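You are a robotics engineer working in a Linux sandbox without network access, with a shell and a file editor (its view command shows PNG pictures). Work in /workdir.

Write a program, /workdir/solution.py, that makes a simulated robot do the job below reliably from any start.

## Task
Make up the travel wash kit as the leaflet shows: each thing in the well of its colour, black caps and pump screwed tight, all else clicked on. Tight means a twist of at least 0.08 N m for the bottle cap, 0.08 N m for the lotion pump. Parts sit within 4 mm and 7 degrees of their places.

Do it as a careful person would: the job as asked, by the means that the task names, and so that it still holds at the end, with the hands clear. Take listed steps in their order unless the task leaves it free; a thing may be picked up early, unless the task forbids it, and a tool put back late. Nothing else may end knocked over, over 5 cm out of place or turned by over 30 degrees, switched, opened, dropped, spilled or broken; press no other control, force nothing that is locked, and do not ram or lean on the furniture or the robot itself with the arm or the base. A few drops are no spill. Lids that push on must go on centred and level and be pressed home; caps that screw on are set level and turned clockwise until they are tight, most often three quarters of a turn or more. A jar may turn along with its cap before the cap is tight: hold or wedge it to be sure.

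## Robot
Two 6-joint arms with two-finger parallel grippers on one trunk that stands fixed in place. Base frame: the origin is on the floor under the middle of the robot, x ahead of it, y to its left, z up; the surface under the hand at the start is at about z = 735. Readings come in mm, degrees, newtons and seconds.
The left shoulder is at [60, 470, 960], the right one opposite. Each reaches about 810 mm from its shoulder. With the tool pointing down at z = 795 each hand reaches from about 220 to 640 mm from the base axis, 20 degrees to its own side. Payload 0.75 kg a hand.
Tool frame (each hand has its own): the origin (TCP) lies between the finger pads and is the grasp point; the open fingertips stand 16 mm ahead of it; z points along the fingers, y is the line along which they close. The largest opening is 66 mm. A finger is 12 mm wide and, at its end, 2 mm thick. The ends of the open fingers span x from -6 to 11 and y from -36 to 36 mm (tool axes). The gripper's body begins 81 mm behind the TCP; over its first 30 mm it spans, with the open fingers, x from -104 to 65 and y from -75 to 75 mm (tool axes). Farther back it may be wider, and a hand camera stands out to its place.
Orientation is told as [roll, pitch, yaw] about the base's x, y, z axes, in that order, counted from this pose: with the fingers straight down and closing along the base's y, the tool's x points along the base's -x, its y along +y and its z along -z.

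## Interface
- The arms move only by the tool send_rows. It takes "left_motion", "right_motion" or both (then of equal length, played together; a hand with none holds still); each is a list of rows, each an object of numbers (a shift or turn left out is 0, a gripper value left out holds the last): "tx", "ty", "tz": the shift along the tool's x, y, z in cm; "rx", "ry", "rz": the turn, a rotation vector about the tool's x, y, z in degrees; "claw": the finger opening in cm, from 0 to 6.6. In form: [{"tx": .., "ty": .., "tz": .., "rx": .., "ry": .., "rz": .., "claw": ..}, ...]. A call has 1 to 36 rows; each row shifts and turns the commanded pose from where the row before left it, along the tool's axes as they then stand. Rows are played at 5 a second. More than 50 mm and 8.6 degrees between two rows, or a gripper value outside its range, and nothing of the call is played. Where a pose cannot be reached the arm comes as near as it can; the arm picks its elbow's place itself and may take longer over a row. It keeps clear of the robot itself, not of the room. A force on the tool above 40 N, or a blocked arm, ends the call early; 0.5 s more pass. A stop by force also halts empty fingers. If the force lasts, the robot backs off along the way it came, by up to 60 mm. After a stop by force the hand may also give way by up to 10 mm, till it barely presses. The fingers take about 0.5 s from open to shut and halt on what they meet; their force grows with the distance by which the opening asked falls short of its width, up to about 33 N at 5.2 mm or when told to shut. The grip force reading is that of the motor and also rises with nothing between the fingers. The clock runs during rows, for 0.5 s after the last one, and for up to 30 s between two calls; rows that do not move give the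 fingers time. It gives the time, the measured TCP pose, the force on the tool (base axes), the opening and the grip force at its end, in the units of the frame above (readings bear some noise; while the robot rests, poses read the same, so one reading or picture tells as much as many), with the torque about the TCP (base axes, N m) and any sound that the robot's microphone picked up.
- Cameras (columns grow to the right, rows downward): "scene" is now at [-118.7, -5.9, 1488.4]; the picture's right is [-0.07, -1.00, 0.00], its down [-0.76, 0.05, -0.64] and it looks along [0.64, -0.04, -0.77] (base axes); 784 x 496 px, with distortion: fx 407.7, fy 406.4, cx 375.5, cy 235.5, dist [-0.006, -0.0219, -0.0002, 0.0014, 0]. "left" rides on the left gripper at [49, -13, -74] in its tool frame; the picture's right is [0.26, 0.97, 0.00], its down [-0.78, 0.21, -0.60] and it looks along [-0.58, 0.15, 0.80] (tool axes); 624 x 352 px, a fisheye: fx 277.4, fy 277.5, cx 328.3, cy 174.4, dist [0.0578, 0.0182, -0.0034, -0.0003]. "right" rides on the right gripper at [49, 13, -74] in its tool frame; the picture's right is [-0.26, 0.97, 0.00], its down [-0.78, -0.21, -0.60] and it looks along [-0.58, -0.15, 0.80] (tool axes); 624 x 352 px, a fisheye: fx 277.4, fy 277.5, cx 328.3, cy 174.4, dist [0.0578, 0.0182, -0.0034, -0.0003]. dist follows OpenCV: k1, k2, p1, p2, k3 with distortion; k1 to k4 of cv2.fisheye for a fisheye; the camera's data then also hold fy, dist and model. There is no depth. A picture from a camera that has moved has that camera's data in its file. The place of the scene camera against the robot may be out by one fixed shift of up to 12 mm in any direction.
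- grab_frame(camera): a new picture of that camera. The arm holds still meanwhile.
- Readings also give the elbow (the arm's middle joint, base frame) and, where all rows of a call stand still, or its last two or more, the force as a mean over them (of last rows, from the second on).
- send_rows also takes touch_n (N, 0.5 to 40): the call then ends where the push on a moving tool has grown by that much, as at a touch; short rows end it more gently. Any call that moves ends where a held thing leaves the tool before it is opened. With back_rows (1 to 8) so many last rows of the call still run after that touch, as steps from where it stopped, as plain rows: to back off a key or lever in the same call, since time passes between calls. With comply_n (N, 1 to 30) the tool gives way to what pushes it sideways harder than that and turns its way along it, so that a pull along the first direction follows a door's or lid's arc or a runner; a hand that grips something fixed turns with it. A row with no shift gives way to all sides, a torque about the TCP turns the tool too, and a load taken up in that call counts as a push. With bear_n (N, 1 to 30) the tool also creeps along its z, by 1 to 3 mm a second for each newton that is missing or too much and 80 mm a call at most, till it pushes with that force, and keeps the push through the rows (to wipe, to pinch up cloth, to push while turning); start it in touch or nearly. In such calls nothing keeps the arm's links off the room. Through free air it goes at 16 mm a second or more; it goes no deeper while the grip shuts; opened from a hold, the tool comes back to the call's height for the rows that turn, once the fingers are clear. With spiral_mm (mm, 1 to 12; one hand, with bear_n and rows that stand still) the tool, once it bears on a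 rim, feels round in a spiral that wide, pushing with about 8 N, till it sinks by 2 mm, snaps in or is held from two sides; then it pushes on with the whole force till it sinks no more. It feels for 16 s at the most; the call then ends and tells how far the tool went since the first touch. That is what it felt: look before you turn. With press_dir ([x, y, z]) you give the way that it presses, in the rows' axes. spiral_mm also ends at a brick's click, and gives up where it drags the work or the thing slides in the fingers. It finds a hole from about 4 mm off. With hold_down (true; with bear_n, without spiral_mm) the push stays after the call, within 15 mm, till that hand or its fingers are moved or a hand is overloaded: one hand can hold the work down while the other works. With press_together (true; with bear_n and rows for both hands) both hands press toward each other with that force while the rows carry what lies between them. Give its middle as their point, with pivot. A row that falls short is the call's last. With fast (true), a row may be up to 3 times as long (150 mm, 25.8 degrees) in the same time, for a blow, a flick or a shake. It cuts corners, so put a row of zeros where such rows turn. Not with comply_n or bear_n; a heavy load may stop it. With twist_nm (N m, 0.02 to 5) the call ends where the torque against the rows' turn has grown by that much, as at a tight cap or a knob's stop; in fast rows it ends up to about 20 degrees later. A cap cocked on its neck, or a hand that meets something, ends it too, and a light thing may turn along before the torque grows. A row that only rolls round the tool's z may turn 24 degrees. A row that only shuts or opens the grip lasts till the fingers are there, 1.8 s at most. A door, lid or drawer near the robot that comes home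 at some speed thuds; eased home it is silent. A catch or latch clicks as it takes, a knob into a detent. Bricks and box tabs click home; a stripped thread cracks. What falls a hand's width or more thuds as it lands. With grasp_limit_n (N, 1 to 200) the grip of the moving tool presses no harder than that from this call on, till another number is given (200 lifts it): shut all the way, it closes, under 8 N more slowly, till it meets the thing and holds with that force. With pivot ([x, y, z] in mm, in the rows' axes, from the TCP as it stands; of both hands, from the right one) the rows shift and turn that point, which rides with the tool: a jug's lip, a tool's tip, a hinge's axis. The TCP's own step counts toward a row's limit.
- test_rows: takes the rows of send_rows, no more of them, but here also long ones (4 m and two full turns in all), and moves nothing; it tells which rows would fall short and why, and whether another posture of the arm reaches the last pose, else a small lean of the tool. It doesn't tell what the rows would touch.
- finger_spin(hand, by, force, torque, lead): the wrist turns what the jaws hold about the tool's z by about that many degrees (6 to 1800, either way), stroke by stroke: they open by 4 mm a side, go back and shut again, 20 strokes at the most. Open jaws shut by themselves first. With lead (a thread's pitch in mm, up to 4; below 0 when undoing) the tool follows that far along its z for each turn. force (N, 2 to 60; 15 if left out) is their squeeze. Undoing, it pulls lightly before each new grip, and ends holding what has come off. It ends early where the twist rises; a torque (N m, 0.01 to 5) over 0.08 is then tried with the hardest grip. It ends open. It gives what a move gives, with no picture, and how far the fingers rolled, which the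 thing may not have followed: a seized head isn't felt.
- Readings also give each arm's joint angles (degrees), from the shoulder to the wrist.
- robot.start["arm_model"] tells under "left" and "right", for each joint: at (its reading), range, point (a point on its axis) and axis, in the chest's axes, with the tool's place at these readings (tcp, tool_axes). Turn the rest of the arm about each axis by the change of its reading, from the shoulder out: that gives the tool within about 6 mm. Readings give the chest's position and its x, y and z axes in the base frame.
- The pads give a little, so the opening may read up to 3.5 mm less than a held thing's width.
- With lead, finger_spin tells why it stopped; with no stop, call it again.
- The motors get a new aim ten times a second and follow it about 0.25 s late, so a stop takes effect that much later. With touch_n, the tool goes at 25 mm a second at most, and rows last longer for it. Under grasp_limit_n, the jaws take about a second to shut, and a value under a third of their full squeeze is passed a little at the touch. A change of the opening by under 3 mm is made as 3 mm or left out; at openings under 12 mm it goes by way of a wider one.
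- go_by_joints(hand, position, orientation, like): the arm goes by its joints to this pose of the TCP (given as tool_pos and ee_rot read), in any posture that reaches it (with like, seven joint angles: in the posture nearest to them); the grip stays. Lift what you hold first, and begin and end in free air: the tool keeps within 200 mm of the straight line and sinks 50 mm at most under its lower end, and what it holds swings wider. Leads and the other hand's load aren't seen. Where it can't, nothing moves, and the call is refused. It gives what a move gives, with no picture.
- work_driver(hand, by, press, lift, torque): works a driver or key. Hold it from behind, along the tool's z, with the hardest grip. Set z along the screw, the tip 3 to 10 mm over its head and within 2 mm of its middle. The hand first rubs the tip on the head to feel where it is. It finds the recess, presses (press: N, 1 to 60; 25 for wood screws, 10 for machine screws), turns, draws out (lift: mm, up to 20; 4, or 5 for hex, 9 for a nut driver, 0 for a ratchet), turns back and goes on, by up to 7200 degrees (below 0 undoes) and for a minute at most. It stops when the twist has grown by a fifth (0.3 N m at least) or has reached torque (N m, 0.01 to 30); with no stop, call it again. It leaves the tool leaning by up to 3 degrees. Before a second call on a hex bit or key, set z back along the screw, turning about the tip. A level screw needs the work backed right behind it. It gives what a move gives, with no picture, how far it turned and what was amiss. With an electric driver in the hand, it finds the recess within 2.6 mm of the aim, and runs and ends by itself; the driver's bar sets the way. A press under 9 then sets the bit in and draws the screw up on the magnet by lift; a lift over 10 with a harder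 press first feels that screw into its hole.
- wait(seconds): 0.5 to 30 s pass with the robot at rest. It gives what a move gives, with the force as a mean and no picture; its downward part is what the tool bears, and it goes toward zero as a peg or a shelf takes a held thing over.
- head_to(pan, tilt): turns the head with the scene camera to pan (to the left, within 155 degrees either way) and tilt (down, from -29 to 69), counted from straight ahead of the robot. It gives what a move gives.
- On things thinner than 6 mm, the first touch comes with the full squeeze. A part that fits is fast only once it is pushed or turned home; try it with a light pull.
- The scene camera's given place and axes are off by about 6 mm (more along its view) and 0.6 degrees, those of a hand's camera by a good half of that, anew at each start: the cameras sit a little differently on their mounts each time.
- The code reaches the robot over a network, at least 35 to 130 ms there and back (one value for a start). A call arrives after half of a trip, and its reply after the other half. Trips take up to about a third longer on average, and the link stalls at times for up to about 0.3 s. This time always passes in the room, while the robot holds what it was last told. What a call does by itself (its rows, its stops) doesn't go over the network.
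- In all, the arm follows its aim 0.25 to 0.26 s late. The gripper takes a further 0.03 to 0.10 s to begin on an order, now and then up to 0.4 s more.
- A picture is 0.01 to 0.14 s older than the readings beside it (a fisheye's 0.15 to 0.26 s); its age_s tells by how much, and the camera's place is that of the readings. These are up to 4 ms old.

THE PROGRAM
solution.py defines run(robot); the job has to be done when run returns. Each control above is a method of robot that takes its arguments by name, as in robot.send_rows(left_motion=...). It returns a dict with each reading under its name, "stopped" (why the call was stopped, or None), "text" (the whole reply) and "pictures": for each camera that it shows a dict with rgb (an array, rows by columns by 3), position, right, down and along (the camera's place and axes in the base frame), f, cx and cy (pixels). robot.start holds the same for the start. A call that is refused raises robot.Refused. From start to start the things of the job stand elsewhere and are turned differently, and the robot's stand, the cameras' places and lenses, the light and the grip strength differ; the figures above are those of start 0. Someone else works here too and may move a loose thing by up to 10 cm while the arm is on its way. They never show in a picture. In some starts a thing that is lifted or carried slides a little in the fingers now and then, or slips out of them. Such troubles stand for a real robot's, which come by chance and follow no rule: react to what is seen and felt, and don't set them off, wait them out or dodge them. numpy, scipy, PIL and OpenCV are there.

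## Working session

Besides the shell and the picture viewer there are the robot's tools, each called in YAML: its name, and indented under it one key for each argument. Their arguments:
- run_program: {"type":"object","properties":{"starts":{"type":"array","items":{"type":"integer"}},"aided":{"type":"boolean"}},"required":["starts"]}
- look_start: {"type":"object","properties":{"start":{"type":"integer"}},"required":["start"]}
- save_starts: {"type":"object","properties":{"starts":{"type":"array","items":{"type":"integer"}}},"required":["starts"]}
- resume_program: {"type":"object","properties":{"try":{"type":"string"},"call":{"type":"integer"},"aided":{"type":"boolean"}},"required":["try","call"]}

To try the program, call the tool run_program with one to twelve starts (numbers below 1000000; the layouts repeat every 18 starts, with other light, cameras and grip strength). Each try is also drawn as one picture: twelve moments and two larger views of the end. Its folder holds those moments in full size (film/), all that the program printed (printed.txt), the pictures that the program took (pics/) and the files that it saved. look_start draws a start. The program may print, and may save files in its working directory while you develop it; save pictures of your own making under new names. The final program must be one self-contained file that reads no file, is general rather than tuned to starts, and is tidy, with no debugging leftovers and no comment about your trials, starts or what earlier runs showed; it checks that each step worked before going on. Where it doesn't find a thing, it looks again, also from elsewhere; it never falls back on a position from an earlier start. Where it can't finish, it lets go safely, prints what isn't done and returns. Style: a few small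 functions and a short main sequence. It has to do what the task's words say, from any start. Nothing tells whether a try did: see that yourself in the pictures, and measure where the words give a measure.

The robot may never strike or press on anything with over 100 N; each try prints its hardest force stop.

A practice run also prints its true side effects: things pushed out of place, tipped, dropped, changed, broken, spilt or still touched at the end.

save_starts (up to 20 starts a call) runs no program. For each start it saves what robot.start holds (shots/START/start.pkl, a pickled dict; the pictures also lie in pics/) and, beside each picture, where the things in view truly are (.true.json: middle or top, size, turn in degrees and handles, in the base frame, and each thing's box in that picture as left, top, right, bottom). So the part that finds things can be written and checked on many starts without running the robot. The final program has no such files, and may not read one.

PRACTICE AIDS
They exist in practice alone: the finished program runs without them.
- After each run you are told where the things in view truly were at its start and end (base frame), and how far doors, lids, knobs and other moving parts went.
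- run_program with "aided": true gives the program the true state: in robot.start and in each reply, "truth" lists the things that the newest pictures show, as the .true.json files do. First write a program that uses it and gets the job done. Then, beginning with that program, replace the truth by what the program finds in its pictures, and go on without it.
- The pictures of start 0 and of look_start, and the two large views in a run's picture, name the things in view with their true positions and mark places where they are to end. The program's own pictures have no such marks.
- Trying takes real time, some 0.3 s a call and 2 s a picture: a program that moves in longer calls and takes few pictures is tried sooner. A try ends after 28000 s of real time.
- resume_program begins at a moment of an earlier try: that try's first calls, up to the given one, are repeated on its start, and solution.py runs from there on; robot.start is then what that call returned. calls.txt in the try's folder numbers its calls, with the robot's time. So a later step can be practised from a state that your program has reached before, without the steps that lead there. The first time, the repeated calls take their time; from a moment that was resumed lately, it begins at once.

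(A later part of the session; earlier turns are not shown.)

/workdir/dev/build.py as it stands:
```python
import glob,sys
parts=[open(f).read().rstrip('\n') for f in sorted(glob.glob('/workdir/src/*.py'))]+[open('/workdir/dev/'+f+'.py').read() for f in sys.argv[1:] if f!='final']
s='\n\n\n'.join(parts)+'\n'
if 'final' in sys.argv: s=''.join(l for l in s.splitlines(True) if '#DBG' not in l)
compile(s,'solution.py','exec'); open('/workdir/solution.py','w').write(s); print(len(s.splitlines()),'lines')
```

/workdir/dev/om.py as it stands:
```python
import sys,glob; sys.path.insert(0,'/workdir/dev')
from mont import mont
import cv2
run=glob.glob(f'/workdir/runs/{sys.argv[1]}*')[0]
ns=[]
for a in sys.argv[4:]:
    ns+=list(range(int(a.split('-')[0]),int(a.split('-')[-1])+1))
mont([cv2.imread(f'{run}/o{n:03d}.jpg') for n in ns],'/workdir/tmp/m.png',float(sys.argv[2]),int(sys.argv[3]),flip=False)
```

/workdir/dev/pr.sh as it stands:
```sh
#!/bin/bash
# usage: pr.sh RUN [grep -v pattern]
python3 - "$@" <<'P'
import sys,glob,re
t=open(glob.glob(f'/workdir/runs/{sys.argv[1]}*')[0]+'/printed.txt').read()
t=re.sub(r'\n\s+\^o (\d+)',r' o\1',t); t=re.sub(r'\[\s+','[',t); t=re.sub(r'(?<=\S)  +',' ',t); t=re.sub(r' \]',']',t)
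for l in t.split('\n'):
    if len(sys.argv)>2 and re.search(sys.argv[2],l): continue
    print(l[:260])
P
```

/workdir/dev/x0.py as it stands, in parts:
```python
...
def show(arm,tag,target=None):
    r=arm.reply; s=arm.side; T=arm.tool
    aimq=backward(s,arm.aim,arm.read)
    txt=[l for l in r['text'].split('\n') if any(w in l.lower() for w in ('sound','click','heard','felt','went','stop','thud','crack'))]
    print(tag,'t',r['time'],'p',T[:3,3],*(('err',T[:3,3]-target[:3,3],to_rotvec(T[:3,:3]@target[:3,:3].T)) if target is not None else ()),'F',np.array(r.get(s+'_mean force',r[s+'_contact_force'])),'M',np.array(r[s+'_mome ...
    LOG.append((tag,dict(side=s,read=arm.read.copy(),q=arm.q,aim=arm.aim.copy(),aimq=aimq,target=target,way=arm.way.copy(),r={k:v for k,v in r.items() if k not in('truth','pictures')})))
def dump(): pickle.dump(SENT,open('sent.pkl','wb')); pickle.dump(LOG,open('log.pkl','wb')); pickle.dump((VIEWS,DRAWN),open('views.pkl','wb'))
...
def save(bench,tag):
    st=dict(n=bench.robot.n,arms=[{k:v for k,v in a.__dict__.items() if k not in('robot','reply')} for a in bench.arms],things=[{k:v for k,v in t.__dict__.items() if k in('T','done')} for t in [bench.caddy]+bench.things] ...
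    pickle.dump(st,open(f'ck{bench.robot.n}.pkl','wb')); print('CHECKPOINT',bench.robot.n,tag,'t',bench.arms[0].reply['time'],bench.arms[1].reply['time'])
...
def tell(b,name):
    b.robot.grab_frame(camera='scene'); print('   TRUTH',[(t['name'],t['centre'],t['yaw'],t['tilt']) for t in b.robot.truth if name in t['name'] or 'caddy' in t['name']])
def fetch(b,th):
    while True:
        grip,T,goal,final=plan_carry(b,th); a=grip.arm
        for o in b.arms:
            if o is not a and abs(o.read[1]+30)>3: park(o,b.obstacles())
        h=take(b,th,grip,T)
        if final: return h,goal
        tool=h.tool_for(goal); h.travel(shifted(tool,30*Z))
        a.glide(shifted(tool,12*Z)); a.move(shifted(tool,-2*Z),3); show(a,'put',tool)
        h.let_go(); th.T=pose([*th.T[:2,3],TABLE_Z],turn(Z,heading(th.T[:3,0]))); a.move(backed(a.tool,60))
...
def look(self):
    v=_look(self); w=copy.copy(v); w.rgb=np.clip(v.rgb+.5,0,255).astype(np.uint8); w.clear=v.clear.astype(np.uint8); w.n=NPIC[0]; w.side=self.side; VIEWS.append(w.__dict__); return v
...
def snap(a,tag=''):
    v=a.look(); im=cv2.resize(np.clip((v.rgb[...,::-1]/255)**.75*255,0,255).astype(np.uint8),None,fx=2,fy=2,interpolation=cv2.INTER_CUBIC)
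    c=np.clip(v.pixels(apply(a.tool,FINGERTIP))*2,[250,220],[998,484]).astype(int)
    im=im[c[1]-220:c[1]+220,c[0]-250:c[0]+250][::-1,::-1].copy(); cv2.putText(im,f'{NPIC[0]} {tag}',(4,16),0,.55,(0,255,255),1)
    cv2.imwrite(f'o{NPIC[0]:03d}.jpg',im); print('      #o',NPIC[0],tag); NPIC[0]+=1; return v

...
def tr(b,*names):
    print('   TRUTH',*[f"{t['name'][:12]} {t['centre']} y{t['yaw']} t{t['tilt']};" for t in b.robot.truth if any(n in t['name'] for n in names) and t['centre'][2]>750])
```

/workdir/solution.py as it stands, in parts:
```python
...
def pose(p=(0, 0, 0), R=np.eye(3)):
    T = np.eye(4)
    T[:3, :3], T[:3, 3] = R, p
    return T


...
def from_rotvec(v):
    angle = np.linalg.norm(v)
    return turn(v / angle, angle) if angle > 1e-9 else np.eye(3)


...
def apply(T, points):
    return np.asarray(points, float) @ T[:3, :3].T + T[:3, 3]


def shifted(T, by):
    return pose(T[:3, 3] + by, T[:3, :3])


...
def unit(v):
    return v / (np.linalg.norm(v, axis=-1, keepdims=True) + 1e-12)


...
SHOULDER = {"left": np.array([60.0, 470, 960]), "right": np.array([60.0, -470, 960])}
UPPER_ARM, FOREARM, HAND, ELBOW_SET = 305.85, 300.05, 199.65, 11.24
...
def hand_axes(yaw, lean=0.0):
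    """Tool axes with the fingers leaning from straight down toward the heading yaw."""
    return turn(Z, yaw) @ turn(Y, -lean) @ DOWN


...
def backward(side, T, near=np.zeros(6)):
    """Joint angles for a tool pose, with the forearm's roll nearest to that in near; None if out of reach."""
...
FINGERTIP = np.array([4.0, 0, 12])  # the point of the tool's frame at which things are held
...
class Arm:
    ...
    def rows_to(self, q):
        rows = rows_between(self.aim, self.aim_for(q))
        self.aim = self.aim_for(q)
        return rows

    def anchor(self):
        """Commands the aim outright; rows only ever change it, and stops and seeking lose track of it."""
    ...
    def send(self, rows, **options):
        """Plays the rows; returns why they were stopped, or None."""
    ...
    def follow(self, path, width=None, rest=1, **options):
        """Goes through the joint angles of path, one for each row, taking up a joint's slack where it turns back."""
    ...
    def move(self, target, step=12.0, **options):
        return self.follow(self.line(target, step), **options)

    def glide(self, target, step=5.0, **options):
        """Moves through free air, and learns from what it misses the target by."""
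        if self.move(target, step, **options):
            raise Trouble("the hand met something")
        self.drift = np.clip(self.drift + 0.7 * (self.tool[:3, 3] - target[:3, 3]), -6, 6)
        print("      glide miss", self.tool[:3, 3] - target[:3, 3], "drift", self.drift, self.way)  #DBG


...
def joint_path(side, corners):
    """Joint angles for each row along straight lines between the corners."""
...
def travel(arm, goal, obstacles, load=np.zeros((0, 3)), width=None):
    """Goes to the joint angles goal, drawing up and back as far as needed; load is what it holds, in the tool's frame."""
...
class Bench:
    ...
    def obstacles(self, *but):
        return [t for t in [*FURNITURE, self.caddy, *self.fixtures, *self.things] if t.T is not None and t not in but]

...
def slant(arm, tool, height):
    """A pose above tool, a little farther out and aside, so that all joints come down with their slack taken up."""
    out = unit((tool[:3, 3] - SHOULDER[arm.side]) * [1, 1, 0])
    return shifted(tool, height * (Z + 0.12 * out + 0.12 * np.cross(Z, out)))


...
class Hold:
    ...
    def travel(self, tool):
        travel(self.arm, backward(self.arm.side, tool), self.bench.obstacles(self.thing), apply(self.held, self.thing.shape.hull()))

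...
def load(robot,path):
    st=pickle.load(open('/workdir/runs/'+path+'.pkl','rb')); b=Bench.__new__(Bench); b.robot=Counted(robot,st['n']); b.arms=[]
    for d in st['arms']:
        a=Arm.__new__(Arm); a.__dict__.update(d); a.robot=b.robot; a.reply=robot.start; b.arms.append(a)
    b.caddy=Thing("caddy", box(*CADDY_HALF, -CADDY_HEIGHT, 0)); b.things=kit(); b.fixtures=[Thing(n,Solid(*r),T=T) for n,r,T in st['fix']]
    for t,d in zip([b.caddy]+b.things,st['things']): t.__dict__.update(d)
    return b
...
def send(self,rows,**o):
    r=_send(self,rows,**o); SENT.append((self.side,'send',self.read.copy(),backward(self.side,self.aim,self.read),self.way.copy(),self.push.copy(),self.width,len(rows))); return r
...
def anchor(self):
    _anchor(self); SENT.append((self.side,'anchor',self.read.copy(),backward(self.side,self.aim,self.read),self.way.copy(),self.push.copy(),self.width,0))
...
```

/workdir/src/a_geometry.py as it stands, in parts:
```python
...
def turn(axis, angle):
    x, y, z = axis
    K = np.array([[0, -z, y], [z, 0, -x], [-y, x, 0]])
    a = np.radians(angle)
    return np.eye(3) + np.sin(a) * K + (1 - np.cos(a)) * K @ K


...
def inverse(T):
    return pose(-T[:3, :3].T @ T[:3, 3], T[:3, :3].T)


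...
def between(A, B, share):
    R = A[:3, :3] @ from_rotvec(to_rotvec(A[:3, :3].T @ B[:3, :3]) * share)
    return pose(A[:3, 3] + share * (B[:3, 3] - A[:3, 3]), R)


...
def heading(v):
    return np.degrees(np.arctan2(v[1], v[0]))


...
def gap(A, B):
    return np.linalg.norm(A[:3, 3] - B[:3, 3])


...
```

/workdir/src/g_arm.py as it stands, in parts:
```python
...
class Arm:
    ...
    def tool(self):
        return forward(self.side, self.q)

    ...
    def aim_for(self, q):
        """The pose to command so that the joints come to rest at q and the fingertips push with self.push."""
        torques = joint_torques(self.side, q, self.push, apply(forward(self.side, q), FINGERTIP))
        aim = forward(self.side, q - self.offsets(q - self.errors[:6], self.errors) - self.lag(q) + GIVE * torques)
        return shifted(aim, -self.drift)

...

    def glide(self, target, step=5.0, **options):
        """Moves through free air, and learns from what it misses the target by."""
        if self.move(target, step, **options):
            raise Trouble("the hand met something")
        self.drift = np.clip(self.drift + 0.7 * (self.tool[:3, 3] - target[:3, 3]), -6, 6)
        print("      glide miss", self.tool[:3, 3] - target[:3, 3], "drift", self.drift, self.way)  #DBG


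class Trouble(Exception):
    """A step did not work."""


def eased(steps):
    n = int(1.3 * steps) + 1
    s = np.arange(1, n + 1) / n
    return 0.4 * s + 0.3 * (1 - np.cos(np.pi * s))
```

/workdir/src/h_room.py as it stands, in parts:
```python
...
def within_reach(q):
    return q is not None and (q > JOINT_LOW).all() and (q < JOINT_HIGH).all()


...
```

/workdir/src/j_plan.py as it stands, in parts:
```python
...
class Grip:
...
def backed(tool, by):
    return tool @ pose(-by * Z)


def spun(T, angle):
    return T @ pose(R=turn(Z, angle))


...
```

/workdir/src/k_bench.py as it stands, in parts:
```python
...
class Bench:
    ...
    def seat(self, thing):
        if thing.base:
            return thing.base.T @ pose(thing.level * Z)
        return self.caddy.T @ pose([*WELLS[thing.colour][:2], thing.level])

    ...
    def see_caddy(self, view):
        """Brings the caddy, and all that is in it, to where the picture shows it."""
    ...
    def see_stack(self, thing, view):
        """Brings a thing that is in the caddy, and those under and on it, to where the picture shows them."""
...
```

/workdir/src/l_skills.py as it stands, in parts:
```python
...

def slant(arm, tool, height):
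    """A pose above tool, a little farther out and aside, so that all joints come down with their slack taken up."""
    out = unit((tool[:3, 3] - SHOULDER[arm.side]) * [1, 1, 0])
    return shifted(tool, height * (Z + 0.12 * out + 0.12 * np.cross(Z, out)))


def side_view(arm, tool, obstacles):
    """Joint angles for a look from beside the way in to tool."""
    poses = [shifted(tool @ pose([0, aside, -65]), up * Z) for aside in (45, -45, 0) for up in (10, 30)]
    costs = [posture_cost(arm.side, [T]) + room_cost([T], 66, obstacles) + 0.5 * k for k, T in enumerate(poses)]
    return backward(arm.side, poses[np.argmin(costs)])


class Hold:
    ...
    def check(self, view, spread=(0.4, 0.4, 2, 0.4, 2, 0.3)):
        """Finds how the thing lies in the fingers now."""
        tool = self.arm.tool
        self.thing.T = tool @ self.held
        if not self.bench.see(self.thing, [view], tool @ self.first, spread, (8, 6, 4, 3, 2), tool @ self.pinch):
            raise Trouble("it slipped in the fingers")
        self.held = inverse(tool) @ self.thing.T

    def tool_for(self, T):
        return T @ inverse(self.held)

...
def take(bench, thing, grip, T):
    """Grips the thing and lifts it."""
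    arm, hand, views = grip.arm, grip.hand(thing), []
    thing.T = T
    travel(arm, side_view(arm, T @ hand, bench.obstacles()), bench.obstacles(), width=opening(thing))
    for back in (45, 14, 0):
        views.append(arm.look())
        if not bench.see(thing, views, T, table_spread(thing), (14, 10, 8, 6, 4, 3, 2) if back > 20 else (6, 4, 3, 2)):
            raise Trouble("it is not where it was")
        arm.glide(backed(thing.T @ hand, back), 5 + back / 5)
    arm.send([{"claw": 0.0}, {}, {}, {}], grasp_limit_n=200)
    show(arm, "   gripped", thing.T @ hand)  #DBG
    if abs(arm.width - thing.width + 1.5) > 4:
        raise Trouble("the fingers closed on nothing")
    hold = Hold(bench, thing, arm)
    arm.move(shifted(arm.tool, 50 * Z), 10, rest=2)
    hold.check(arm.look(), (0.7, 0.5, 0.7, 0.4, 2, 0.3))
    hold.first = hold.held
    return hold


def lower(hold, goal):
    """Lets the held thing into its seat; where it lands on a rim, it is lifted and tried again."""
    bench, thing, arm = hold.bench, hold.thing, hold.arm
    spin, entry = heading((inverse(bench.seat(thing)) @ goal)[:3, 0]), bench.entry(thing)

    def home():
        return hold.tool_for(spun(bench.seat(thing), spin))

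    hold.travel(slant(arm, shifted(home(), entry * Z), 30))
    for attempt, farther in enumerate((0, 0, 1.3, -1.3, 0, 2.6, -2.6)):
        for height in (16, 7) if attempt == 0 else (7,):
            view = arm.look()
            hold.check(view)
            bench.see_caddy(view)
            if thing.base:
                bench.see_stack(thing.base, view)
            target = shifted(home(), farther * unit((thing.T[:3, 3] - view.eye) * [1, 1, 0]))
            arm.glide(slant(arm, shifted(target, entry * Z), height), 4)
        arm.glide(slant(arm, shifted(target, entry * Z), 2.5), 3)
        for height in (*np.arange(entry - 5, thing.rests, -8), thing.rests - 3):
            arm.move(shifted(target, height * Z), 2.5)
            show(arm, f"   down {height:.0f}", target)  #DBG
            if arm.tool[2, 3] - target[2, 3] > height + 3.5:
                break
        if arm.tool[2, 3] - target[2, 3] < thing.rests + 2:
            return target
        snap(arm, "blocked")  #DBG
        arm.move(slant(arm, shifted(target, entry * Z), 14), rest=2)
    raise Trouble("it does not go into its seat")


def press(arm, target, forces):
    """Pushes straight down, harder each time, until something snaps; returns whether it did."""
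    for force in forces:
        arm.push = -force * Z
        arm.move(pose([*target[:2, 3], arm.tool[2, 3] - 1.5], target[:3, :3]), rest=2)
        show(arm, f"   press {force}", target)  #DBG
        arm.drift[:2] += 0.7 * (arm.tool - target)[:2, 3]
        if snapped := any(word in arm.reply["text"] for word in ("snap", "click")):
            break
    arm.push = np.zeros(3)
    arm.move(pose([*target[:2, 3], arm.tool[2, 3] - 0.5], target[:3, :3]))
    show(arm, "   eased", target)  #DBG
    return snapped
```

```bash
cd /workdir && cat > dev/x7.py <<'E'
def swung(T,by):
    w=apply(T,-HAND*Z); r=apply(T,FINGERTIP+10*Z)-w
    by=by+Z*(-(by@r)/r[2])
    R=from_rotvec(np.degrees(np.cross(r,by)/(r@r)))
    return pose(w+R@(T[:3,3]-w),R@T[:3,:3])
def run(robot):
    b=load(robot,'013_start0/ck222'); rng=np.random.default_rng(1)
    a=b.arms[1]; P=FINGERTIP+10*Z
    travel(a,backward('right',pose([400,-100,950],hand_axes(45,10))),b.obstacles())
    res={}
    for name,p,lean in (('far',[510,-10,900],32),('mid',[450,-110,890],10)):
      for rep in range(7):
        for S in range(4):
            T0=pose(np.array(p)+rng.uniform(-15,15,3)*[1,1,.3],hand_axes(45+rng.uniform(-15,15),lean))
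            out=unit((T0[:3,3]-SHOULDER['right'])*[1,1,0]); tan=np.cross(Z,out)
            sl=(lambda T,h: slant(a,T,h)) if S==0 else (lambda T,h: shifted(T,h*(Z+.12*tan)))
            a.drift=np.zeros(3); a.follow(joint_path('right',[a.q,backward('right',sl(T0,45)),backward('right',sl(T0,30))]),rest=0); a.anchor()
            T=shifted(T0,np.r_[rng.normal(0,1.2,2),0]); errs=[]
            def miss(T): return apply(a.tool,P)-apply(T,P)
            if S in(0,2):
                a.glide(sl(T,16),4); T=shifted(T,np.r_[rng.normal(0,.5,2),0])
                for h in ((7,2.5) if S==0 else (10,6,3)): a.glide(sl(T,h),4)
                errs.append(miss(sl(T,h)))
                a.move(shifted(T,-2*Z),2.5); errs.append(miss(shifted(T,-2*Z)))
            else:
                a.glide(sl(T,16),4); T1=T; T=shifted(T,np.r_[rng.normal(0,.5,2),0]); c=(T-T1)[:3,3]
                way=a.way.copy()
                if S==1:
                    c=c-0.7*miss(sl(T1,16))*[1,1,0]+a.drift*[1,1,0]
                for h in (10,6,3,-2):
                    N=sl(T1,h) if h>0 else shifted(T1,h*Z); G=sl(T,h) if h>0 else shifted(T,h*Z)
                    if S==1:
                        d=a.drift.copy(); a.drift=d*[0,0,1]+d*[1,1,0]
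                        q=backward('right',swung(N,c-d*[1,1,0]*0 -(0)),a.q); qn=backward('right',N,a.q)
                        w0=a.way.copy(); a.way=np.r_[way[:3],np.where(abs(q-a.q)>.02,np.sign(q-a.q),w0)[3:]]
                        a.way[:3]=np.where(abs(qn-backward('right',shifted(N,3*(Z+.12*tan)),a.q))[:3]>.01,np.sign(qn-backward('right',shifted(N,3*(Z+.12*tan)),a.q))[:3],way[:3])
                        a.send(a.rows_to(q)+[{}]); c=c-.7*miss(G)*[1,1,0]
                    else:
                        q=backward('right',G,a.q); a.way=np.sign(backward('right',N,a.q)-backward('right',shifted(N,3*(Z+.12*tan)),a.q))
                        a.send(a.rows_to(q)+[{}]); a.drift=a.drift+.7*miss(G)
                    if h<=3: errs.append(miss(G))
            res.setdefault((name,S),[]).append([[e@out,e@tan,e[2]] for e in errs])
    for k,v in res.items():
        v=np.array(v); print('RES',k,'hover rms',np.sqrt((v[:,0]**2).mean(0)),'entry rms',np.sqrt((v[:,1]**2).mean(0)),'mean',v[:,1].mean(0),'|lat|',np.hypot(v[:,1,0],v[:,1,1]))
E
python3 dev/build.py x0 x7 && sed -i 's/^        print("      glide miss".*$//; s/^    print("   travel".*$//' solution.py
```

```text
1238 lines
```

resume_program:
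  try: "013_start0"
  call: 222
  aided: true

```text
start 0: the program ran to its end; ended at 777 s after 380 calls; force stops 0; side effects: none; picture: runs/015_start0/film.png
truly, at the start (base frame, mm): wash kit caddy middle [459.0, -71.0, 751.0], turned -89.0 degrees; shampoo bottle middle [376.0, 338.0, 774.0], turned 157.0 degrees; conditioner bottle middle [396.0, 172.0, 774.0], turned -65.0 degrees; lotion bottle middle [341.0, -44.0, 774.0], turned -143.0 degrees; day cream pot middle [336.0, -131.0, 750.0], turned 9.0 degrees; night cream pot middle [274.0, -157.0, 750.0], turned 88.0 degrees; toothbrush handle middle [251.0, -304.0, 770.0], turned -58.0 degrees; lip balm middle [265.0, -1.0, 766.0], turned 93.0 degrees; bottle nozzle middle [348.0, 114.0, 743.0], turned -118.0 degrees; bottle cap middle [531.0, 309.0, 747.0], turned 20.0 degrees; bottle nozzle middle [411.0, 96.0, 743.0], turned 122.0 degrees; bottle cap middle [335.0, 167.0, 747.0], turned -128.0 degrees; pot lid middle [296.0, 273.0, 740.0], turned 49.0 degrees; pot lid middle [575.0, 207.0, 740.0], turned 82.0 degrees; lotion pump middle [298.0, -332.0, 750.0], turned -87.0 degrees; pump cover middle [404.0, -314.0, 747.0], turned -77.0 degrees
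truly, at the end (base frame, mm): wash kit caddy middle [459.0, -71.0, 751.0], turned -89.0 degrees; shampoo bottle middle [491.0, -4.0, 780.0], turned 91.0 degrees; conditioner bottle middle [494.0, -69.0, 780.0], turned -89.0 degrees; lotion bottle middle [495.0, -137.0, 780.0], turned -88.0 degrees; day cream pot middle [336.0, -131.0, 750.0], turned 9.0 degrees; night cream pot middle [274.0, -157.0, 750.0], turned 88.0 degrees; toothbrush handle middle [251.0, -304.0, 770.0], turned -58.0 degrees; lip balm middle [265.0, -1.0, 766.0], turned 93.0 degrees; bottle nozzle middle [491.0, -4.0, 819.0], turned -136.0 degrees; bottle cap middle [531.0, 309.0, 747.0], turned 20.0 degrees; bottle nozzle middle [494.0, -70.0, 820.0], turned 102.0 degrees; bottle cap middle [335.0, 167.0, 747.0], turned -128.0 degrees; pot lid middle [296.0, 273.0, 740.0], turned 49.0 degrees; pot lid middle [575.0, 207.0, 740.0], turned 82.0 degrees; lotion pump middle [298.0, -332.0, 750.0], turned -87.0 degrees; pump cover middle [404.0, -314.0, 747.0], turned -77.0 degrees
RES ('far', 0) hover rms [0.72 0.76 2.34] entry rms [0.72 0.69 1.55] mean [-0.21  0.26  0.05] |lat| [0.53 0.64 0.87 0.34 0.67 2.09 0.74]
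RES ('far', 1) hover rms [0.36 0.35 0.85] entry rms [0.92 0.2  0.91] mean [ 0.11  0.1  -0.06] |lat| [0.05 0.21 0.57 0.94 1.98 0.72 0.68]
RES ('far', 2) hover rms [0.77 0.72 0.98] entry rms [0.51 0.43 2.24] mean [-0.18 -0.1   0.19] |lat| [0.84 0.68 0.3  0.73 0.38 1.04 0.3 ]
RES ('far', 3) hover rms [0.69 0.35 0.78] entry rms [0.49 0.41 0.32] mean [ 0.    0.04 -0.16] |lat| [0.64 0.69 0.64 0.05 0.1  1.14 0.49]
RES ('mid', 0) hover rms [0.51 0.68 0.97] entry rms [0.58 0.69 1.59] mean [-0.16  0.35  0.52] |lat| [0.87 0.22 0.21 1.27 0.49 1.7  0.24]
RES ('mid', 1) hover rms [0.55 0.6  0.93] entry rms [0.49 0.53 0.9 ] mean [-0.13  0.09  0.45] |lat| [0.55 0.28 0.64 0.58 0.84 0.79 1.09]
RES ('mid', 2) hover rms [0.46 0.35 0.95] entry rms [0.54 0.78 0.85] mean [ 0.16 -0.05  0.09] |lat| [0.97 0.97 0.63 1.73 0.1  0.86 0.48]
RES ('mid', 3) hover rms [0.58 0.38 0.68] entry rms [0.69 0.3  0.96] mean [0.22 0.   0.12] |lat| [0.27 0.35 0.34 0.32 0.24 0.21 1.84]
```

```bash
cd /workdir
python3 - <<'E'
p='/workdir/src/g_arm.py'; s=open(p).read()
a=s.index('    def glide('); b=s.index('class Trouble')
s=s[:a]+'''    def advance(self, target, along, step=4.0, rest=1):
        """Goes on to target with each joint's slack kept where a motion in the direction along puts it."""
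        q = backward(self.side, target, self.q)
        if not within_reach(q):
            raise Trouble("out of reach")
        self.way = np.sign(q - backward(self.side, shifted(target, -3 * unit(along)), q))
        aim = self.aim_for(q)
        aims = [self.aim] + [between(self.aim, aim, share) for share in eased(gap(self.aim, aim) / step)]
        self.aim = aim
        return self.send(sum(map(rows_between, aims, aims[1:]), []) + [{}] * rest)

    def glide(self, target, along, step=5.0):
        """Advances through free air, and learns from what it misses the target by."""
        if self.advance(target, along, step):
            raise Trouble("the hand met something")
        self.drift = np.clip(self.drift + 0.7 * (self.tool - target)[:3, 3], -6, 6)
        print("      glide miss", self.tool[:3, 3] - target[:3, 3], "drift", self.drift, self.way)  #DBG

    def slant(self, tool):
        """Upward and a little sideways, so that the waist too has its slack taken up on the way down."""
        return Z + 0.12 * unit(np.cross(Z, tool[:3, 3] - SHOULDER[self.side]))


'''+s[b:]
open(p,'w').write(s)

p='/workdir/src/l_skills.py'; s=open(p).read()
a=s.index('def slant('); b=s.index('def side_view')
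s=s[:a]+s[b:]
s=s.replace('''        arm.glide(backed(thing.T @ hand, back), 5 + back / 5)
''','''        arm.glide(backed(thing.T @ hand, back), way_in, 5 + back / 5)
''').replace('''    for back in (45, 14, 0):
''','''    way_in = (T @ hand)[:3, 2]
    for back in (45, 14, 0):
''')
a=s.index('def lower('); b=s.index('def press(')
s=s[:a]+'''def lower(hold, goal):
    """Lets the held thing into its seat; where it lands on a rim, it is lifted and tried again."""
    bench, thing, arm = hold.bench, hold.thing, hold.arm
    spin, entry = heading((inverse(bench.seat(thing)) @ goal)[:3, 0]), bench.entry(thing)
    target = hold.tool_for(goal)
    slant = arm.slant(target)
    hold.travel(shifted(target, entry * Z + 30 * slant))
    for farther in (0, 0, 1.2, -1.2, 0, 2.4, -2.4):
        for height in (15, 9, 5.5, 2.5):
            if height > 8:
                view = arm.look()
                hold.check(view)
                bench.see_caddy(view)
                if thing.base:
                    bench.see_stack(thing.base, view)
                target = hold.tool_for(spun(bench.seat(thing), spin))
                target = shifted(target, farther * unit((thing.T[:3, 3] - view.eye) * [1, 1, 0]))
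            arm.glide(shifted(target, entry * Z + height * slant), -slant)
        for height in (*np.arange(entry - 5, thing.rests, -7), thing.rests - 3):
            arm.advance(shifted(target, height * Z), -slant, 2.5)
            show(arm, f"   down {height:.0f}", target)  #DBG
            if arm.tool[2, 3] - target[2, 3] > height + 3:
                break
        if arm.tool[2, 3] - target[2, 3] < thing.rests + 2:
            return target
        snap(arm, "blocked")  #DBG
        arm.move(shifted(target, entry * Z + 24 * slant), 6, rest=2)
    raise Trouble("it does not go into its seat")


'''+s[b:]
s=s.replace('''        arm.move(pose([*target[:2, 3], arm.tool[2, 3] - 1.5], target[:3, :3]), rest=2)
''','''        arm.advance(pose([*target[:2, 3], arm.tool[2, 3] - 1], target[:3, :3]), -arm.slant(target), rest=2)
''').replace('''    arm.move(pose([*target[:2, 3], arm.tool[2, 3] - 0.5], target[:3, :3]))
''','''    arm.advance(pose([*target[:2, 3], arm.tool[2, 3]], target[:3, :3]), -arm.slant(target))
''')
open(p,'w').write(s)
p='/workdir/dev/x0.py'; s=open(p).read()
s=s.replace("a.glide(shifted(tool,12*Z)); a.move(shifted(tool,-2*Z),3)","a.glide(shifted(tool,12*Z),-Z); a.advance(shifted(tool,-2*Z),-Z,3)")
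open(p,'w').write(s)
E
python3 dev/build.py x0 x6
```

```text
1227 lines
```

resume_program:
  try: "013_start0"
  call: 222
  aided: true

```text
start 0: the program ran to its end; ended at 497 s after 80 calls; force stops 0; side effects: none; picture: runs/016_start0/film.png
truly, at the start (base frame, mm): wash kit caddy middle [459.0, -71.0, 751.0], turned -89.0 degrees; shampoo bottle middle [376.0, 338.0, 774.0], turned 157.0 degrees; conditioner bottle middle [396.0, 172.0, 774.0], turned -65.0 degrees; lotion bottle middle [341.0, -44.0, 774.0], turned -143.0 degrees; day cream pot middle [336.0, -131.0, 750.0], turned 9.0 degrees; night cream pot middle [274.0, -157.0, 750.0], turned 88.0 degrees; toothbrush handle middle [251.0, -304.0, 770.0], turned -58.0 degrees; lip balm middle [265.0, -1.0, 766.0], turned 93.0 degrees; bottle nozzle middle [348.0, 114.0, 743.0], turned -118.0 degrees; bottle cap middle [531.0, 309.0, 747.0], turned 20.0 degrees; bottle nozzle middle [411.0, 96.0, 743.0], turned 122.0 degrees; bottle cap middle [335.0, 167.0, 747.0], turned -128.0 degrees; pot lid middle [296.0, 273.0, 740.0], turned 49.0 degrees; pot lid middle [575.0, 207.0, 740.0], turned 82.0 degrees; lotion pump middle [298.0, -332.0, 750.0], turned -87.0 degrees; pump cover middle [404.0, -314.0, 747.0], turned -77.0 degrees
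truly, at the end (base frame, mm): wash kit caddy middle [459.0, -71.0, 751.0], turned -89.0 degrees; shampoo bottle middle [492.0, -4.0, 780.0], turned 90.0 degrees; conditioner bottle middle [494.0, -69.0, 780.0], turned -89.0 degrees; lotion bottle middle [495.0, -137.0, 780.0], turned -88.0 degrees; day cream pot middle [336.0, -131.0, 750.0], turned 9.0 degrees; night cream pot middle [274.0, -157.0, 750.0], turned 88.0 degrees; toothbrush handle middle [251.0, -304.0, 770.0], turned -58.0 degrees; lip balm middle [265.0, -1.0, 766.0], turned 93.0 degrees; bottle cap middle [492.0, -4.0, 820.0], turned -118.0 degrees; bottle nozzle middle [494.0, -69.0, 820.0], turned 102.0 degrees; bottle cap middle [335.0, 167.0, 747.0], turned -128.0 degrees; pot lid middle [296.0, 273.0, 740.0], turned 49.0 degrees; pot lid middle [575.0, 207.0, 740.0], turned 82.0 degrees; lotion pump middle [298.0, -332.0, 750.0], turned -87.0 degrees; pump cover middle [404.0, -314.0, 747.0], turned -77.0 degrees; toothbrush head middle [480.0, -323.0, 809.0], turned -90.0 degrees
.0 t2;
 back t 432.8 p [493.78  -6.49 842.84] err [-0.72 -1.47 -0.13] [-0.01  0.13 -0.04] F [-12.8  19.2   0.8] M [-0.21 -0.04 -0.08] w 38.5 0.0 
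 shut t 435.2 p [493.28  -6.49 842.63] err [-1.23 -1.48 -0.34] [-0.01  0.14  0.06] F [-5.45  8.17  1.4 ] M [0.2  0.16 0.1 ] w 27.1 8.1 
stroke 5 t 441.8 p [496.68  -2.17 841.25] err [-1.07 -0.33  6.02] [ 0.03 -0.16  0.28] F [-16.4  14.5   0.8] M [-0.05 -0.21  0.12] w 27.0 8.4 
      #o 19 
   TRUTH wash kit cad [459.0, -71.0, 751.0] y-89.0 t0; shampoo bott [491.0, -5.0, 781.0] y89.0 t2; bottle cap [490.0, -5.0, 823.0] y-172.0 t2;
 back t 449.7 p [493.27  -7.1  841.16] err [-1.24 -2.08 -0.1 ] [-0.3   0.29 -0.18] F [-12.3  19.1   0.3] M [-0.19 -0.04 -0.09] w 37.9 0.0 
 shut t 452.0 p [493.58  -7.   840.74] err [-0.93 -1.98 -0.52] [-0.11  0.22 -0.09] F [-10.16  15.52   0.51] M [-0.25 -0.04 -0.09] w 27.4 9.4 
stroke 6 t 458.7 p [496.77  -3.49 840.65] err [-0.99 -1.65  5.42] [-0.06  0.02  0.08] F [-17.8  14.1   1.1] M [-0.04 -0.13  0.1 ] w 27.4 9.7 
      #o 20 
   TRUTH wash kit cad [459.0, -71.0, 751.0] y-89.0 t0; shampoo bott [491.0, -5.0, 781.0] y89.0 t2; bottle cap [490.0, -6.0, 823.0] y86.0 t2;
 back t 466.6 p [493.89  -6.4  840.75] err [-0.62 -1.38  0.09] [-0.03  0.32 -0.34] F [-12.9  17.9   0.4] M [-0.23 -0.04 -0.12] w 37.5 0.0 
 shut t 468.9 p [494.35  -5.82 838.51] err [-0.16 -0.8  -2.15] [ 0.29 -0.13 -0.29] F [-3.47  5.68  2.61] M [-0.22 -0.17 -0.12] w 27.1 8.1 
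stroke 7 t 475.6 p [497.19  -2.19 838.74] err [-0.57 -0.34  3.51] [ 0.14 -0.08  0.23] F [-17.   13.4   0. ] M [-0.16 -0.25  0.11] w 27.1 8.7 
      #o 21 
   TRUTH wash kit cad [459.0, -71.0, 751.0] y-89.0 t0; shampoo bott [491.0, -4.0, 781.0] y89.0 t1; bottle cap [491.0, -5.0, 822.0] y-17.0 t1;
 back t 484.3 p [493.07  -6.31 838.93] err [-1.44 -1.29  0.18] [-0.04  0.33 -0.24] F [-12.3  19.5   0.9] M [-0.21 -0.06 -0.08] w 38.2 0.0 
 shut t 486.6 p [493.16  -6.51 838.43] err [-1.35 -1.5  -0.32] [-0.11  0.22 -0.18] F [-2.99  4.6   2.07] M [0.24 0.2  0.17] w 27.4 8.8 
stroke 8 t 493.3 p [497.1   -2.57 838.45] err [-0.65 -0.72  3.21] [-0.06 -0.26 -0.07] F [-17.1  14.1   0.2] M [-0.03 -0.24  0.15] w 27.3 9.6 
      #o 22 
   TRUTH wash kit cad [459.0, -71.0, 751.0] y-89.0 t0; shampoo bott [491.0, -5.0, 781.0] y89.0 t2; bottle cap [491.0, -6.0, 821.0] y-118.0 t2;
   TRUTH [('wash kit caddy', [459.0, -71.0, 751.0], -89.0, 0), ('bottle cap', [492.0, -4.0, 820.0], -118.0, 0), ('bottle cap', [335.0, 167.0, 747.0], -128.0, 0)]
CHECKPOINT 302 end t 496.5 312.1
```

```bash
cd /workdir && dev/pr.sh 016 'travel|#o|caddy \[-?[0-9]\.| see ' | head -70
```

```text
  plan bottle cap 3.0 left 28 0 -52 -53 [497.23 -5.39 806.86] True
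      glide miss [5.82 0.04 2.58] drift [4.08 0.03 1.81] [-1. 1. -1. -1. -1. 1.]
      glide miss [-3.91 0.22 -2.12] drift [1.34 0.18 0.32] [-1. 1. -1. -1. -1. 1.]
      glide miss [-1.01 0.06 -1.12] drift [0.63 0.23 -0.46] [-1. 1. -1. -1. -1. 1.]
   gripped t 323.9 p [536.52 309.15 763.35] err [-0.7 0.03 -0.99] [0.23 -0.06 0.22] F [-8.69 2.37 4.01] M [-0.13 0.16 -0.05] w 26.2 32.9 
      glide miss [-0.17 -0.4 -1.43] drift [-0.12 -0.28 -1.] [-1. 1. 1. -1. -1. -1.]
      glide miss [-2.01 -2.07 -1.71] drift [-1.52 -1.73 -2.2] [-1. 1. 1. -1. -1. 1.]
      glide miss [-1.35 -0.07 -0.81] drift [-2.47 -1.78 -2.76] [-1. 1. 1. -1. -1. 1.]
      glide miss [-0.86 0.97 -0.74] drift [-3.07 -1.1 -3.28] [-1. 1. 1. -1. -1. 1.]
   down 17 t 338.6 p [495.93 -1.66 853.65] err [0.68 0.08 18.49] [0.36 0.07 -0.07] F [-0.1 -0.9 3.6] M [0.26 0.14 0.] w 26.2 32.5 
   down 10 t 340.2 p [497.54 -3.12 851.32] err [2.28 -1.38 16.16] [-0.1 -0.3 0.04] F [1.5 -1.3 6.2] M [0.23 0.09 -0.01] w 26.2 33.1 
      glide miss [2.82 1.31 0.93] drift [-1.1 -0.18 -2.63] [-1. 1. 1. -1. -1. -1.]
      glide miss [1.48 0.12 0.43] drift [-0.06 -0.1 -2.32] [-1. 1. 1. -1. -1. 1.]
      glide miss [-0.1 -0.11 0.23] drift [-0.13 -0.18 -2.16] [-1. 1. 1. -1. -1. 1.]
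      glide miss [-0.22 -0.07 0.54] drift [-0.28 -0.23 -1.78] [-1. 1. 1. -1. -1. 1.]
   down 17 t 351.1 p [496.37 -2.52 852.97] err [0.64 -0.16 17.74] [0.17 0.26 0.13] F [2.7 -2.4 3.3] M [0.23 0.16 -0.03] w 26.2 33.0 
   down 10 t 352.7 p [496.29 -2.84 846.37] err [0.56 -0.48 11.14] [0.24 0.33 0.33] F [2.6 -3.9 3.6] M [0.23 0.15 -0.03] w 26.2 33.1 
   down 4 t 354.3 p [495.72 -2.72 842.09] err [-0.01 -0.36 6.86] [0.09 0.2 0.23] F [0.9 -0.7 5.3] M [0.37 0.3 0.01] w 26.2 33.0 
   TRUTH wash kit cad [459.0, -71.0, 751.0] y-89.0 t0; shampoo bott [491.0, -4.0, 780.0] y91.0 t1; bottle cap [491.0, -4.0, 827.0] y17.0 t1;
CHECKPOINT 257 cap on t 354.3 312.1
range [-42, -36, -30, -24, -18, -12, -6, 0, 6, 12, 18, 24, 30, 36, 42, 48, 54, 60]
stroke 0 t 357.6 p [497.87 -2.38 842.06] err [0.12 -0.54 6.83] [-0.06 -0.07 0.23] F [-17.5 13.6 0.6] M [-0.2 -0.1 0.16] w 26.2 33.0 
   TRUTH wash kit cad [459.0, -71.0, 751.0] y-89.0 t0; shampoo bott [492.0, -4.0, 780.0] y89.0 t1; bottle cap [492.0, -3.0, 827.0] y-25.0 t1;
 back t 365.5 p [494.26 -6. 841.54] err [-0.25 -0.99 -0.53] [-0.07 -0.07 -0.09] F [-12.1 17.4 1.2] M [-0.2 0.01 -0.11] w 38.2 0.1 
 shut t 367.8 p [495.16 -6.5 842.24] err [0.66 -1.48 0.18] [-0.13 -0.28 0.16] F [-0.35 0.41 3.28] M [0.1 0.18 0.05] w 27.4 8.4 
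stroke 1 t 374.5 p [497.15 -3.61 842.16] err [-0.61 -1.77 6.93] [0.03 -0.07 0.13] F [-17.2 13.7 1.6] M [-0.08 -0.05 0.14] w 27.4 9.2 
   TRUTH wash kit cad [459.0, -71.0, 751.0] y-89.0 t0; shampoo bott [491.0, -5.0, 780.0] y89.0 t1; bottle cap [491.0, -6.0, 826.0] y-126.0 t1;
 back t 382.4 p [494.9 -6.28 843.06] err [0.4 -1.27 0.89] [-0.1 0.21 -0.09] F [-10.4 16.4 1.1] M [-0.2 -0.07 -0.08] w 38.5 0.2 
 shut t 384.7 p [494.67 -7.09 843.56] err [0.16 -2.08 1.39] [-0.23 -0.19 0.12] F [-4.51 7.33 1.3] M [-0.2 -0.04 -0.11] w 27.3 8.3 
stroke 2 t 391.4 p [497.24 -4.11 842.67] err [-0.51 -2.27 7.43] [-0.07 0.12 0.33] F [-15.8 11.1 2.6] M [-0.04 -0.07 0.11] w 27.1 8.4 
   TRUTH wash kit cad [459.0, -71.0, 751.0] y-89.0 t0; shampoo bott [492.0, -5.0, 780.0] y89.0 t1; bottle cap [491.0, -6.0, 825.0] y132.0 t1;
 back t 399.3 p [494.28 -6.29 842.75] err [-0.22 -1.27 0.07] [-0.09 0.12 -0.09] F [-10.8 17.2 1.] M [-0.23 -0.01 -0.13] w 38.2 0.0 
 shut t 401.6 p [494.79 -6.59 843.05] err [0.28 -1.57 0.38] [-0.17 0.01 0.06] F [-0.99 1.67 2.02] M [0.24 0.19 0.17] w 27.3 9.8 
stroke 3 t 408.3 p [497.14 -3.51 842.86] err [-0.61 -1.67 7.63] [0.03 0.02 0.18] F [-17.7 13.6 1.9] M [-0.03 -0.17 0.13] w 27.3 9.6 
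   TRUTH wash kit cad [459.0, -71.0, 751.0] y-89.0 t0; shampoo bott [491.0, -5.0, 780.0] y89.0 t1; bottle cap [491.0, -5.0, 825.0] y31.0 t1;
 back t 415.9 p [493.57 -5.59 842.75] err [-0.94 -0.58 -0.12] [-0.11 0.21 -0.28] F [-13. 17.6 0.3] M [-0.23 -0.05 -0.07] w 38.2 0.2 
 shut t 418.3 p [493.98 -6.19 842.95] err [-0.53 -1.17 0.08] [-0.18 0.11 0.06] F [-3.59 5.15 1.41] M [0.22 0.17 0.13] w 27.4 9.9 
stroke 4 t 424.9 p [496.95 -3.31 842.96] err [-0.81 -1.46 7.73] [0.03 -0.07 0.13] F [-16.3 14. 1.] M [-0.14 -0.04 0.14] w 27.4 9.6 
   TRUTH wash kit cad [459.0, -71.0, 751.0] y-89.0 t0; shampoo bott [491.0, -5.0, 780.0] y89.0 t2; bottle cap [491.0, -6.0, 824.0] y-71.0 t2;
 back t 432.8 p [493.78 -6.49 842.84] err [-0.72 -1.47 -0.13] [-0.01 0.13 -0.04] F [-12.8 19.2 0.8] M [-0.21 -0.04 -0.08] w 38.5 0.0 
 shut t 435.2 p [493.28 -6.49 842.63] err [-1.23 -1.48 -0.34] [-0.01 0.14 0.06] F [-5.45 8.17 1.4] M [0.2 0.16 0.1] w 27.1 8.1 
stroke 5 t 441.8 p [496.68 -2.17 841.25] err [-1.07 -0.33 6.02] [0.03 -0.16 0.28] F [-16.4 14.5 0.8] M [-0.05 -0.21 0.12] w 27.0 8.4 
   TRUTH wash kit cad [459.0, -71.0, 751.0] y-89.0 t0; shampoo bott [491.0, -5.0, 781.0] y89.0 t2; bottle cap [490.0, -5.0, 823.0] y-172.0 t2;
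 back t 449.7 p [493.27 -7.1 841.16] err [-1.24 -2.08 -0.1] [-0.3 0.29 -0.18] F [-12.3 19.1 0.3] M [-0.19 -0.04 -0.09] w 37.9 0.0 
 shut t 452.0 p [493.58 -7. 840.74] err [-0.93 -1.98 -0.52] [-0.11 0.22 -0.09] F [-10.16 15.52 0.51] M [-0.25 -0.04 -0.09] w 27.4 9.4 
stroke 6 t 458.7 p [496.77 -3.49 840.65] err [-0.99 -1.65 5.42] [-0.06 0.02 0.08] F [-17.8 14.1 1.1] M [-0.04 -0.13 0.1] w 27.4 9.7 
   TRUTH wash kit cad [459.0, -71.0, 751.0] y-89.0 t0; shampoo bott [491.0, -5.0, 781.0] y89.0 t2; bottle cap [490.0, -6.0, 823.0] y86.0 t2;
 back t 466.6 p [493.89 -6.4 840.75] err [-0.62 -1.38 0.09] [-0.03 0.32 -0.34] F [-12.9 17.9 0.4] M [-0.23 -0.04 -0.12] w 37.5 0.0 
 shut t 468.9 p [494.35 -5.82 838.51] err [-0.16 -0.8 -2.15] [0.29 -0.13 -0.29] F [-3.47 5.68 2.61] M [-0.22 -0.17 -0.12] w 27.1 8.1 
stroke 7 t 475.6 p [497.19 -2.19 838.74] err [-0.57 -0.34 3.51] [0.14 -0.08 0.23] F [-17. 13.4 0.] M [-0.16 -0.25 0.11] w 27.1 8.7 
   TRUTH wash kit cad [459.0, -71.0, 751.0] y-89.0 t0; shampoo bott [491.0, -4.0, 781.0] y89.0 t1; bottle cap [491.0, -5.0, 822.0] y-17.0 t1;
 back t 484.3 p [493.07 -6.31 838.93] err [-1.44 -1.29 0.18] [-0.04 0.33 -0.24] F [-12.3 19.5 0.9] M [-0.21 -0.06 -0.08] w 38.2 0.0 
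 shut t 486.6 p [493.16 -6.51 838.43] err [-1.35 -1.5 -0.32] [-0.11 0.22 -0.18] F [-2.99 4.6 2.07] M [0.24 0.2 0.17] w 27.4 8.8 
stroke 8 t 493.3 p [497.1 -2.57 838.45] err [-0.65 -0.72 3.21] [-0.06 -0.26 -0.07] F [-17.1 14.1 0.2] M [-0.03 -0.24 0.15] w 27.3 9.6 
   TRUTH wash kit cad [459.0, -71.0, 751.0] y-89.0 t0; shampoo bott [491.0, -5.0, 781.0] y89.0 t2; bottle cap [491.0, -6.0, 821.0] y-118.0 t2;
   TRUTH [('wash kit caddy', [459.0, -71.0, 751.0], -89.0, 0), ('bottle cap', [492.0, -4.0, 820.0], -118.0, 0), ('bottle cap', [335.0, 167.0, 747.0], -128.0, 0)]
CHECKPOINT 302 end t 496.5 312.1
```

```bash
cd /workdir && python3 - <<'E'
p='/workdir/src/l_skills.py'; s=open(p).read()
s=s.replace('''        arm.glide(backed(thing.T @ hand, back), way_in, 5 + back / 5)
''','''        if back > 20:
            arm.move(backed(thing.T @ hand, back + 10))
        arm.glide(backed(thing.T @ hand, back), way_in, 7)
''')
open(p,'w').write(s)
p='/workdir/src/g_arm.py'; s=open(p).read()
s=s.replace('''        self.way = np.sign(q - backward(self.side, shifted(target, -3 * unit(along)), q))
''','''        rate = q - backward(self.side, shifted(target, -unit(along)), q)
        self.way = np.where(abs(rate) > 0.002, np.sign(rate), self.way)
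''')
open(p,'w').write(s)
E
cat > dev/x6.py <<'E'
def run(robot):
    b=load(robot,'016_start0/ck302')
    try:
        th=b.things[6]; a=b.arms[0]; th.done=True
        T=b.seat(th); T=pose(T[:3,3],turn(Z,-53)); th.T=T
        v=a.look(); b.see_caddy(v); b.see_stack(th,v); T=pose(th.T[:3,3],turn(Z,-53))
        hand=Grip(a,28).hand(th)
        hi,lo=60,-42; now=lo
        def at(s,dz=0): return shifted(spun(T,s)@hand,dz*Z)
        def arc(s0,s1,dz=0):
            path=[a.q]
            for sh in eased(abs(s1-s0)/7): path.append(backward(a.side,at(s0+sh*(s1-s0),dz),path[-1]))
            return path[1:]
        a.drift*=0; a.move(at(lo),width=40)
        for k,g in enumerate((5,5,8,8,12,16)):
            a.send([{'claw':3.8},{}]); a.follow(arc(now,hi)); now=hi
            a.send([{'claw':0.},{},{},{},{}],grasp_limit_n=g); show(a,f' shut {g}',at(hi))
            for s in (26,-8,lo):
                a.follow(arc(now,s,-1.5),rest=3); now=s; show(a,f'  stroke {s}',at(s))
            snap(a); tr(b,'cap','shampoo','caddy')
        a.send([{'claw':4.3},{}]); a.move(backed(a.tool,40)); tell(b,'cap')
        save(b,'end')
    finally: dump()
E
python3 dev/build.py x0 x6
```

```text
1229 lines
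```

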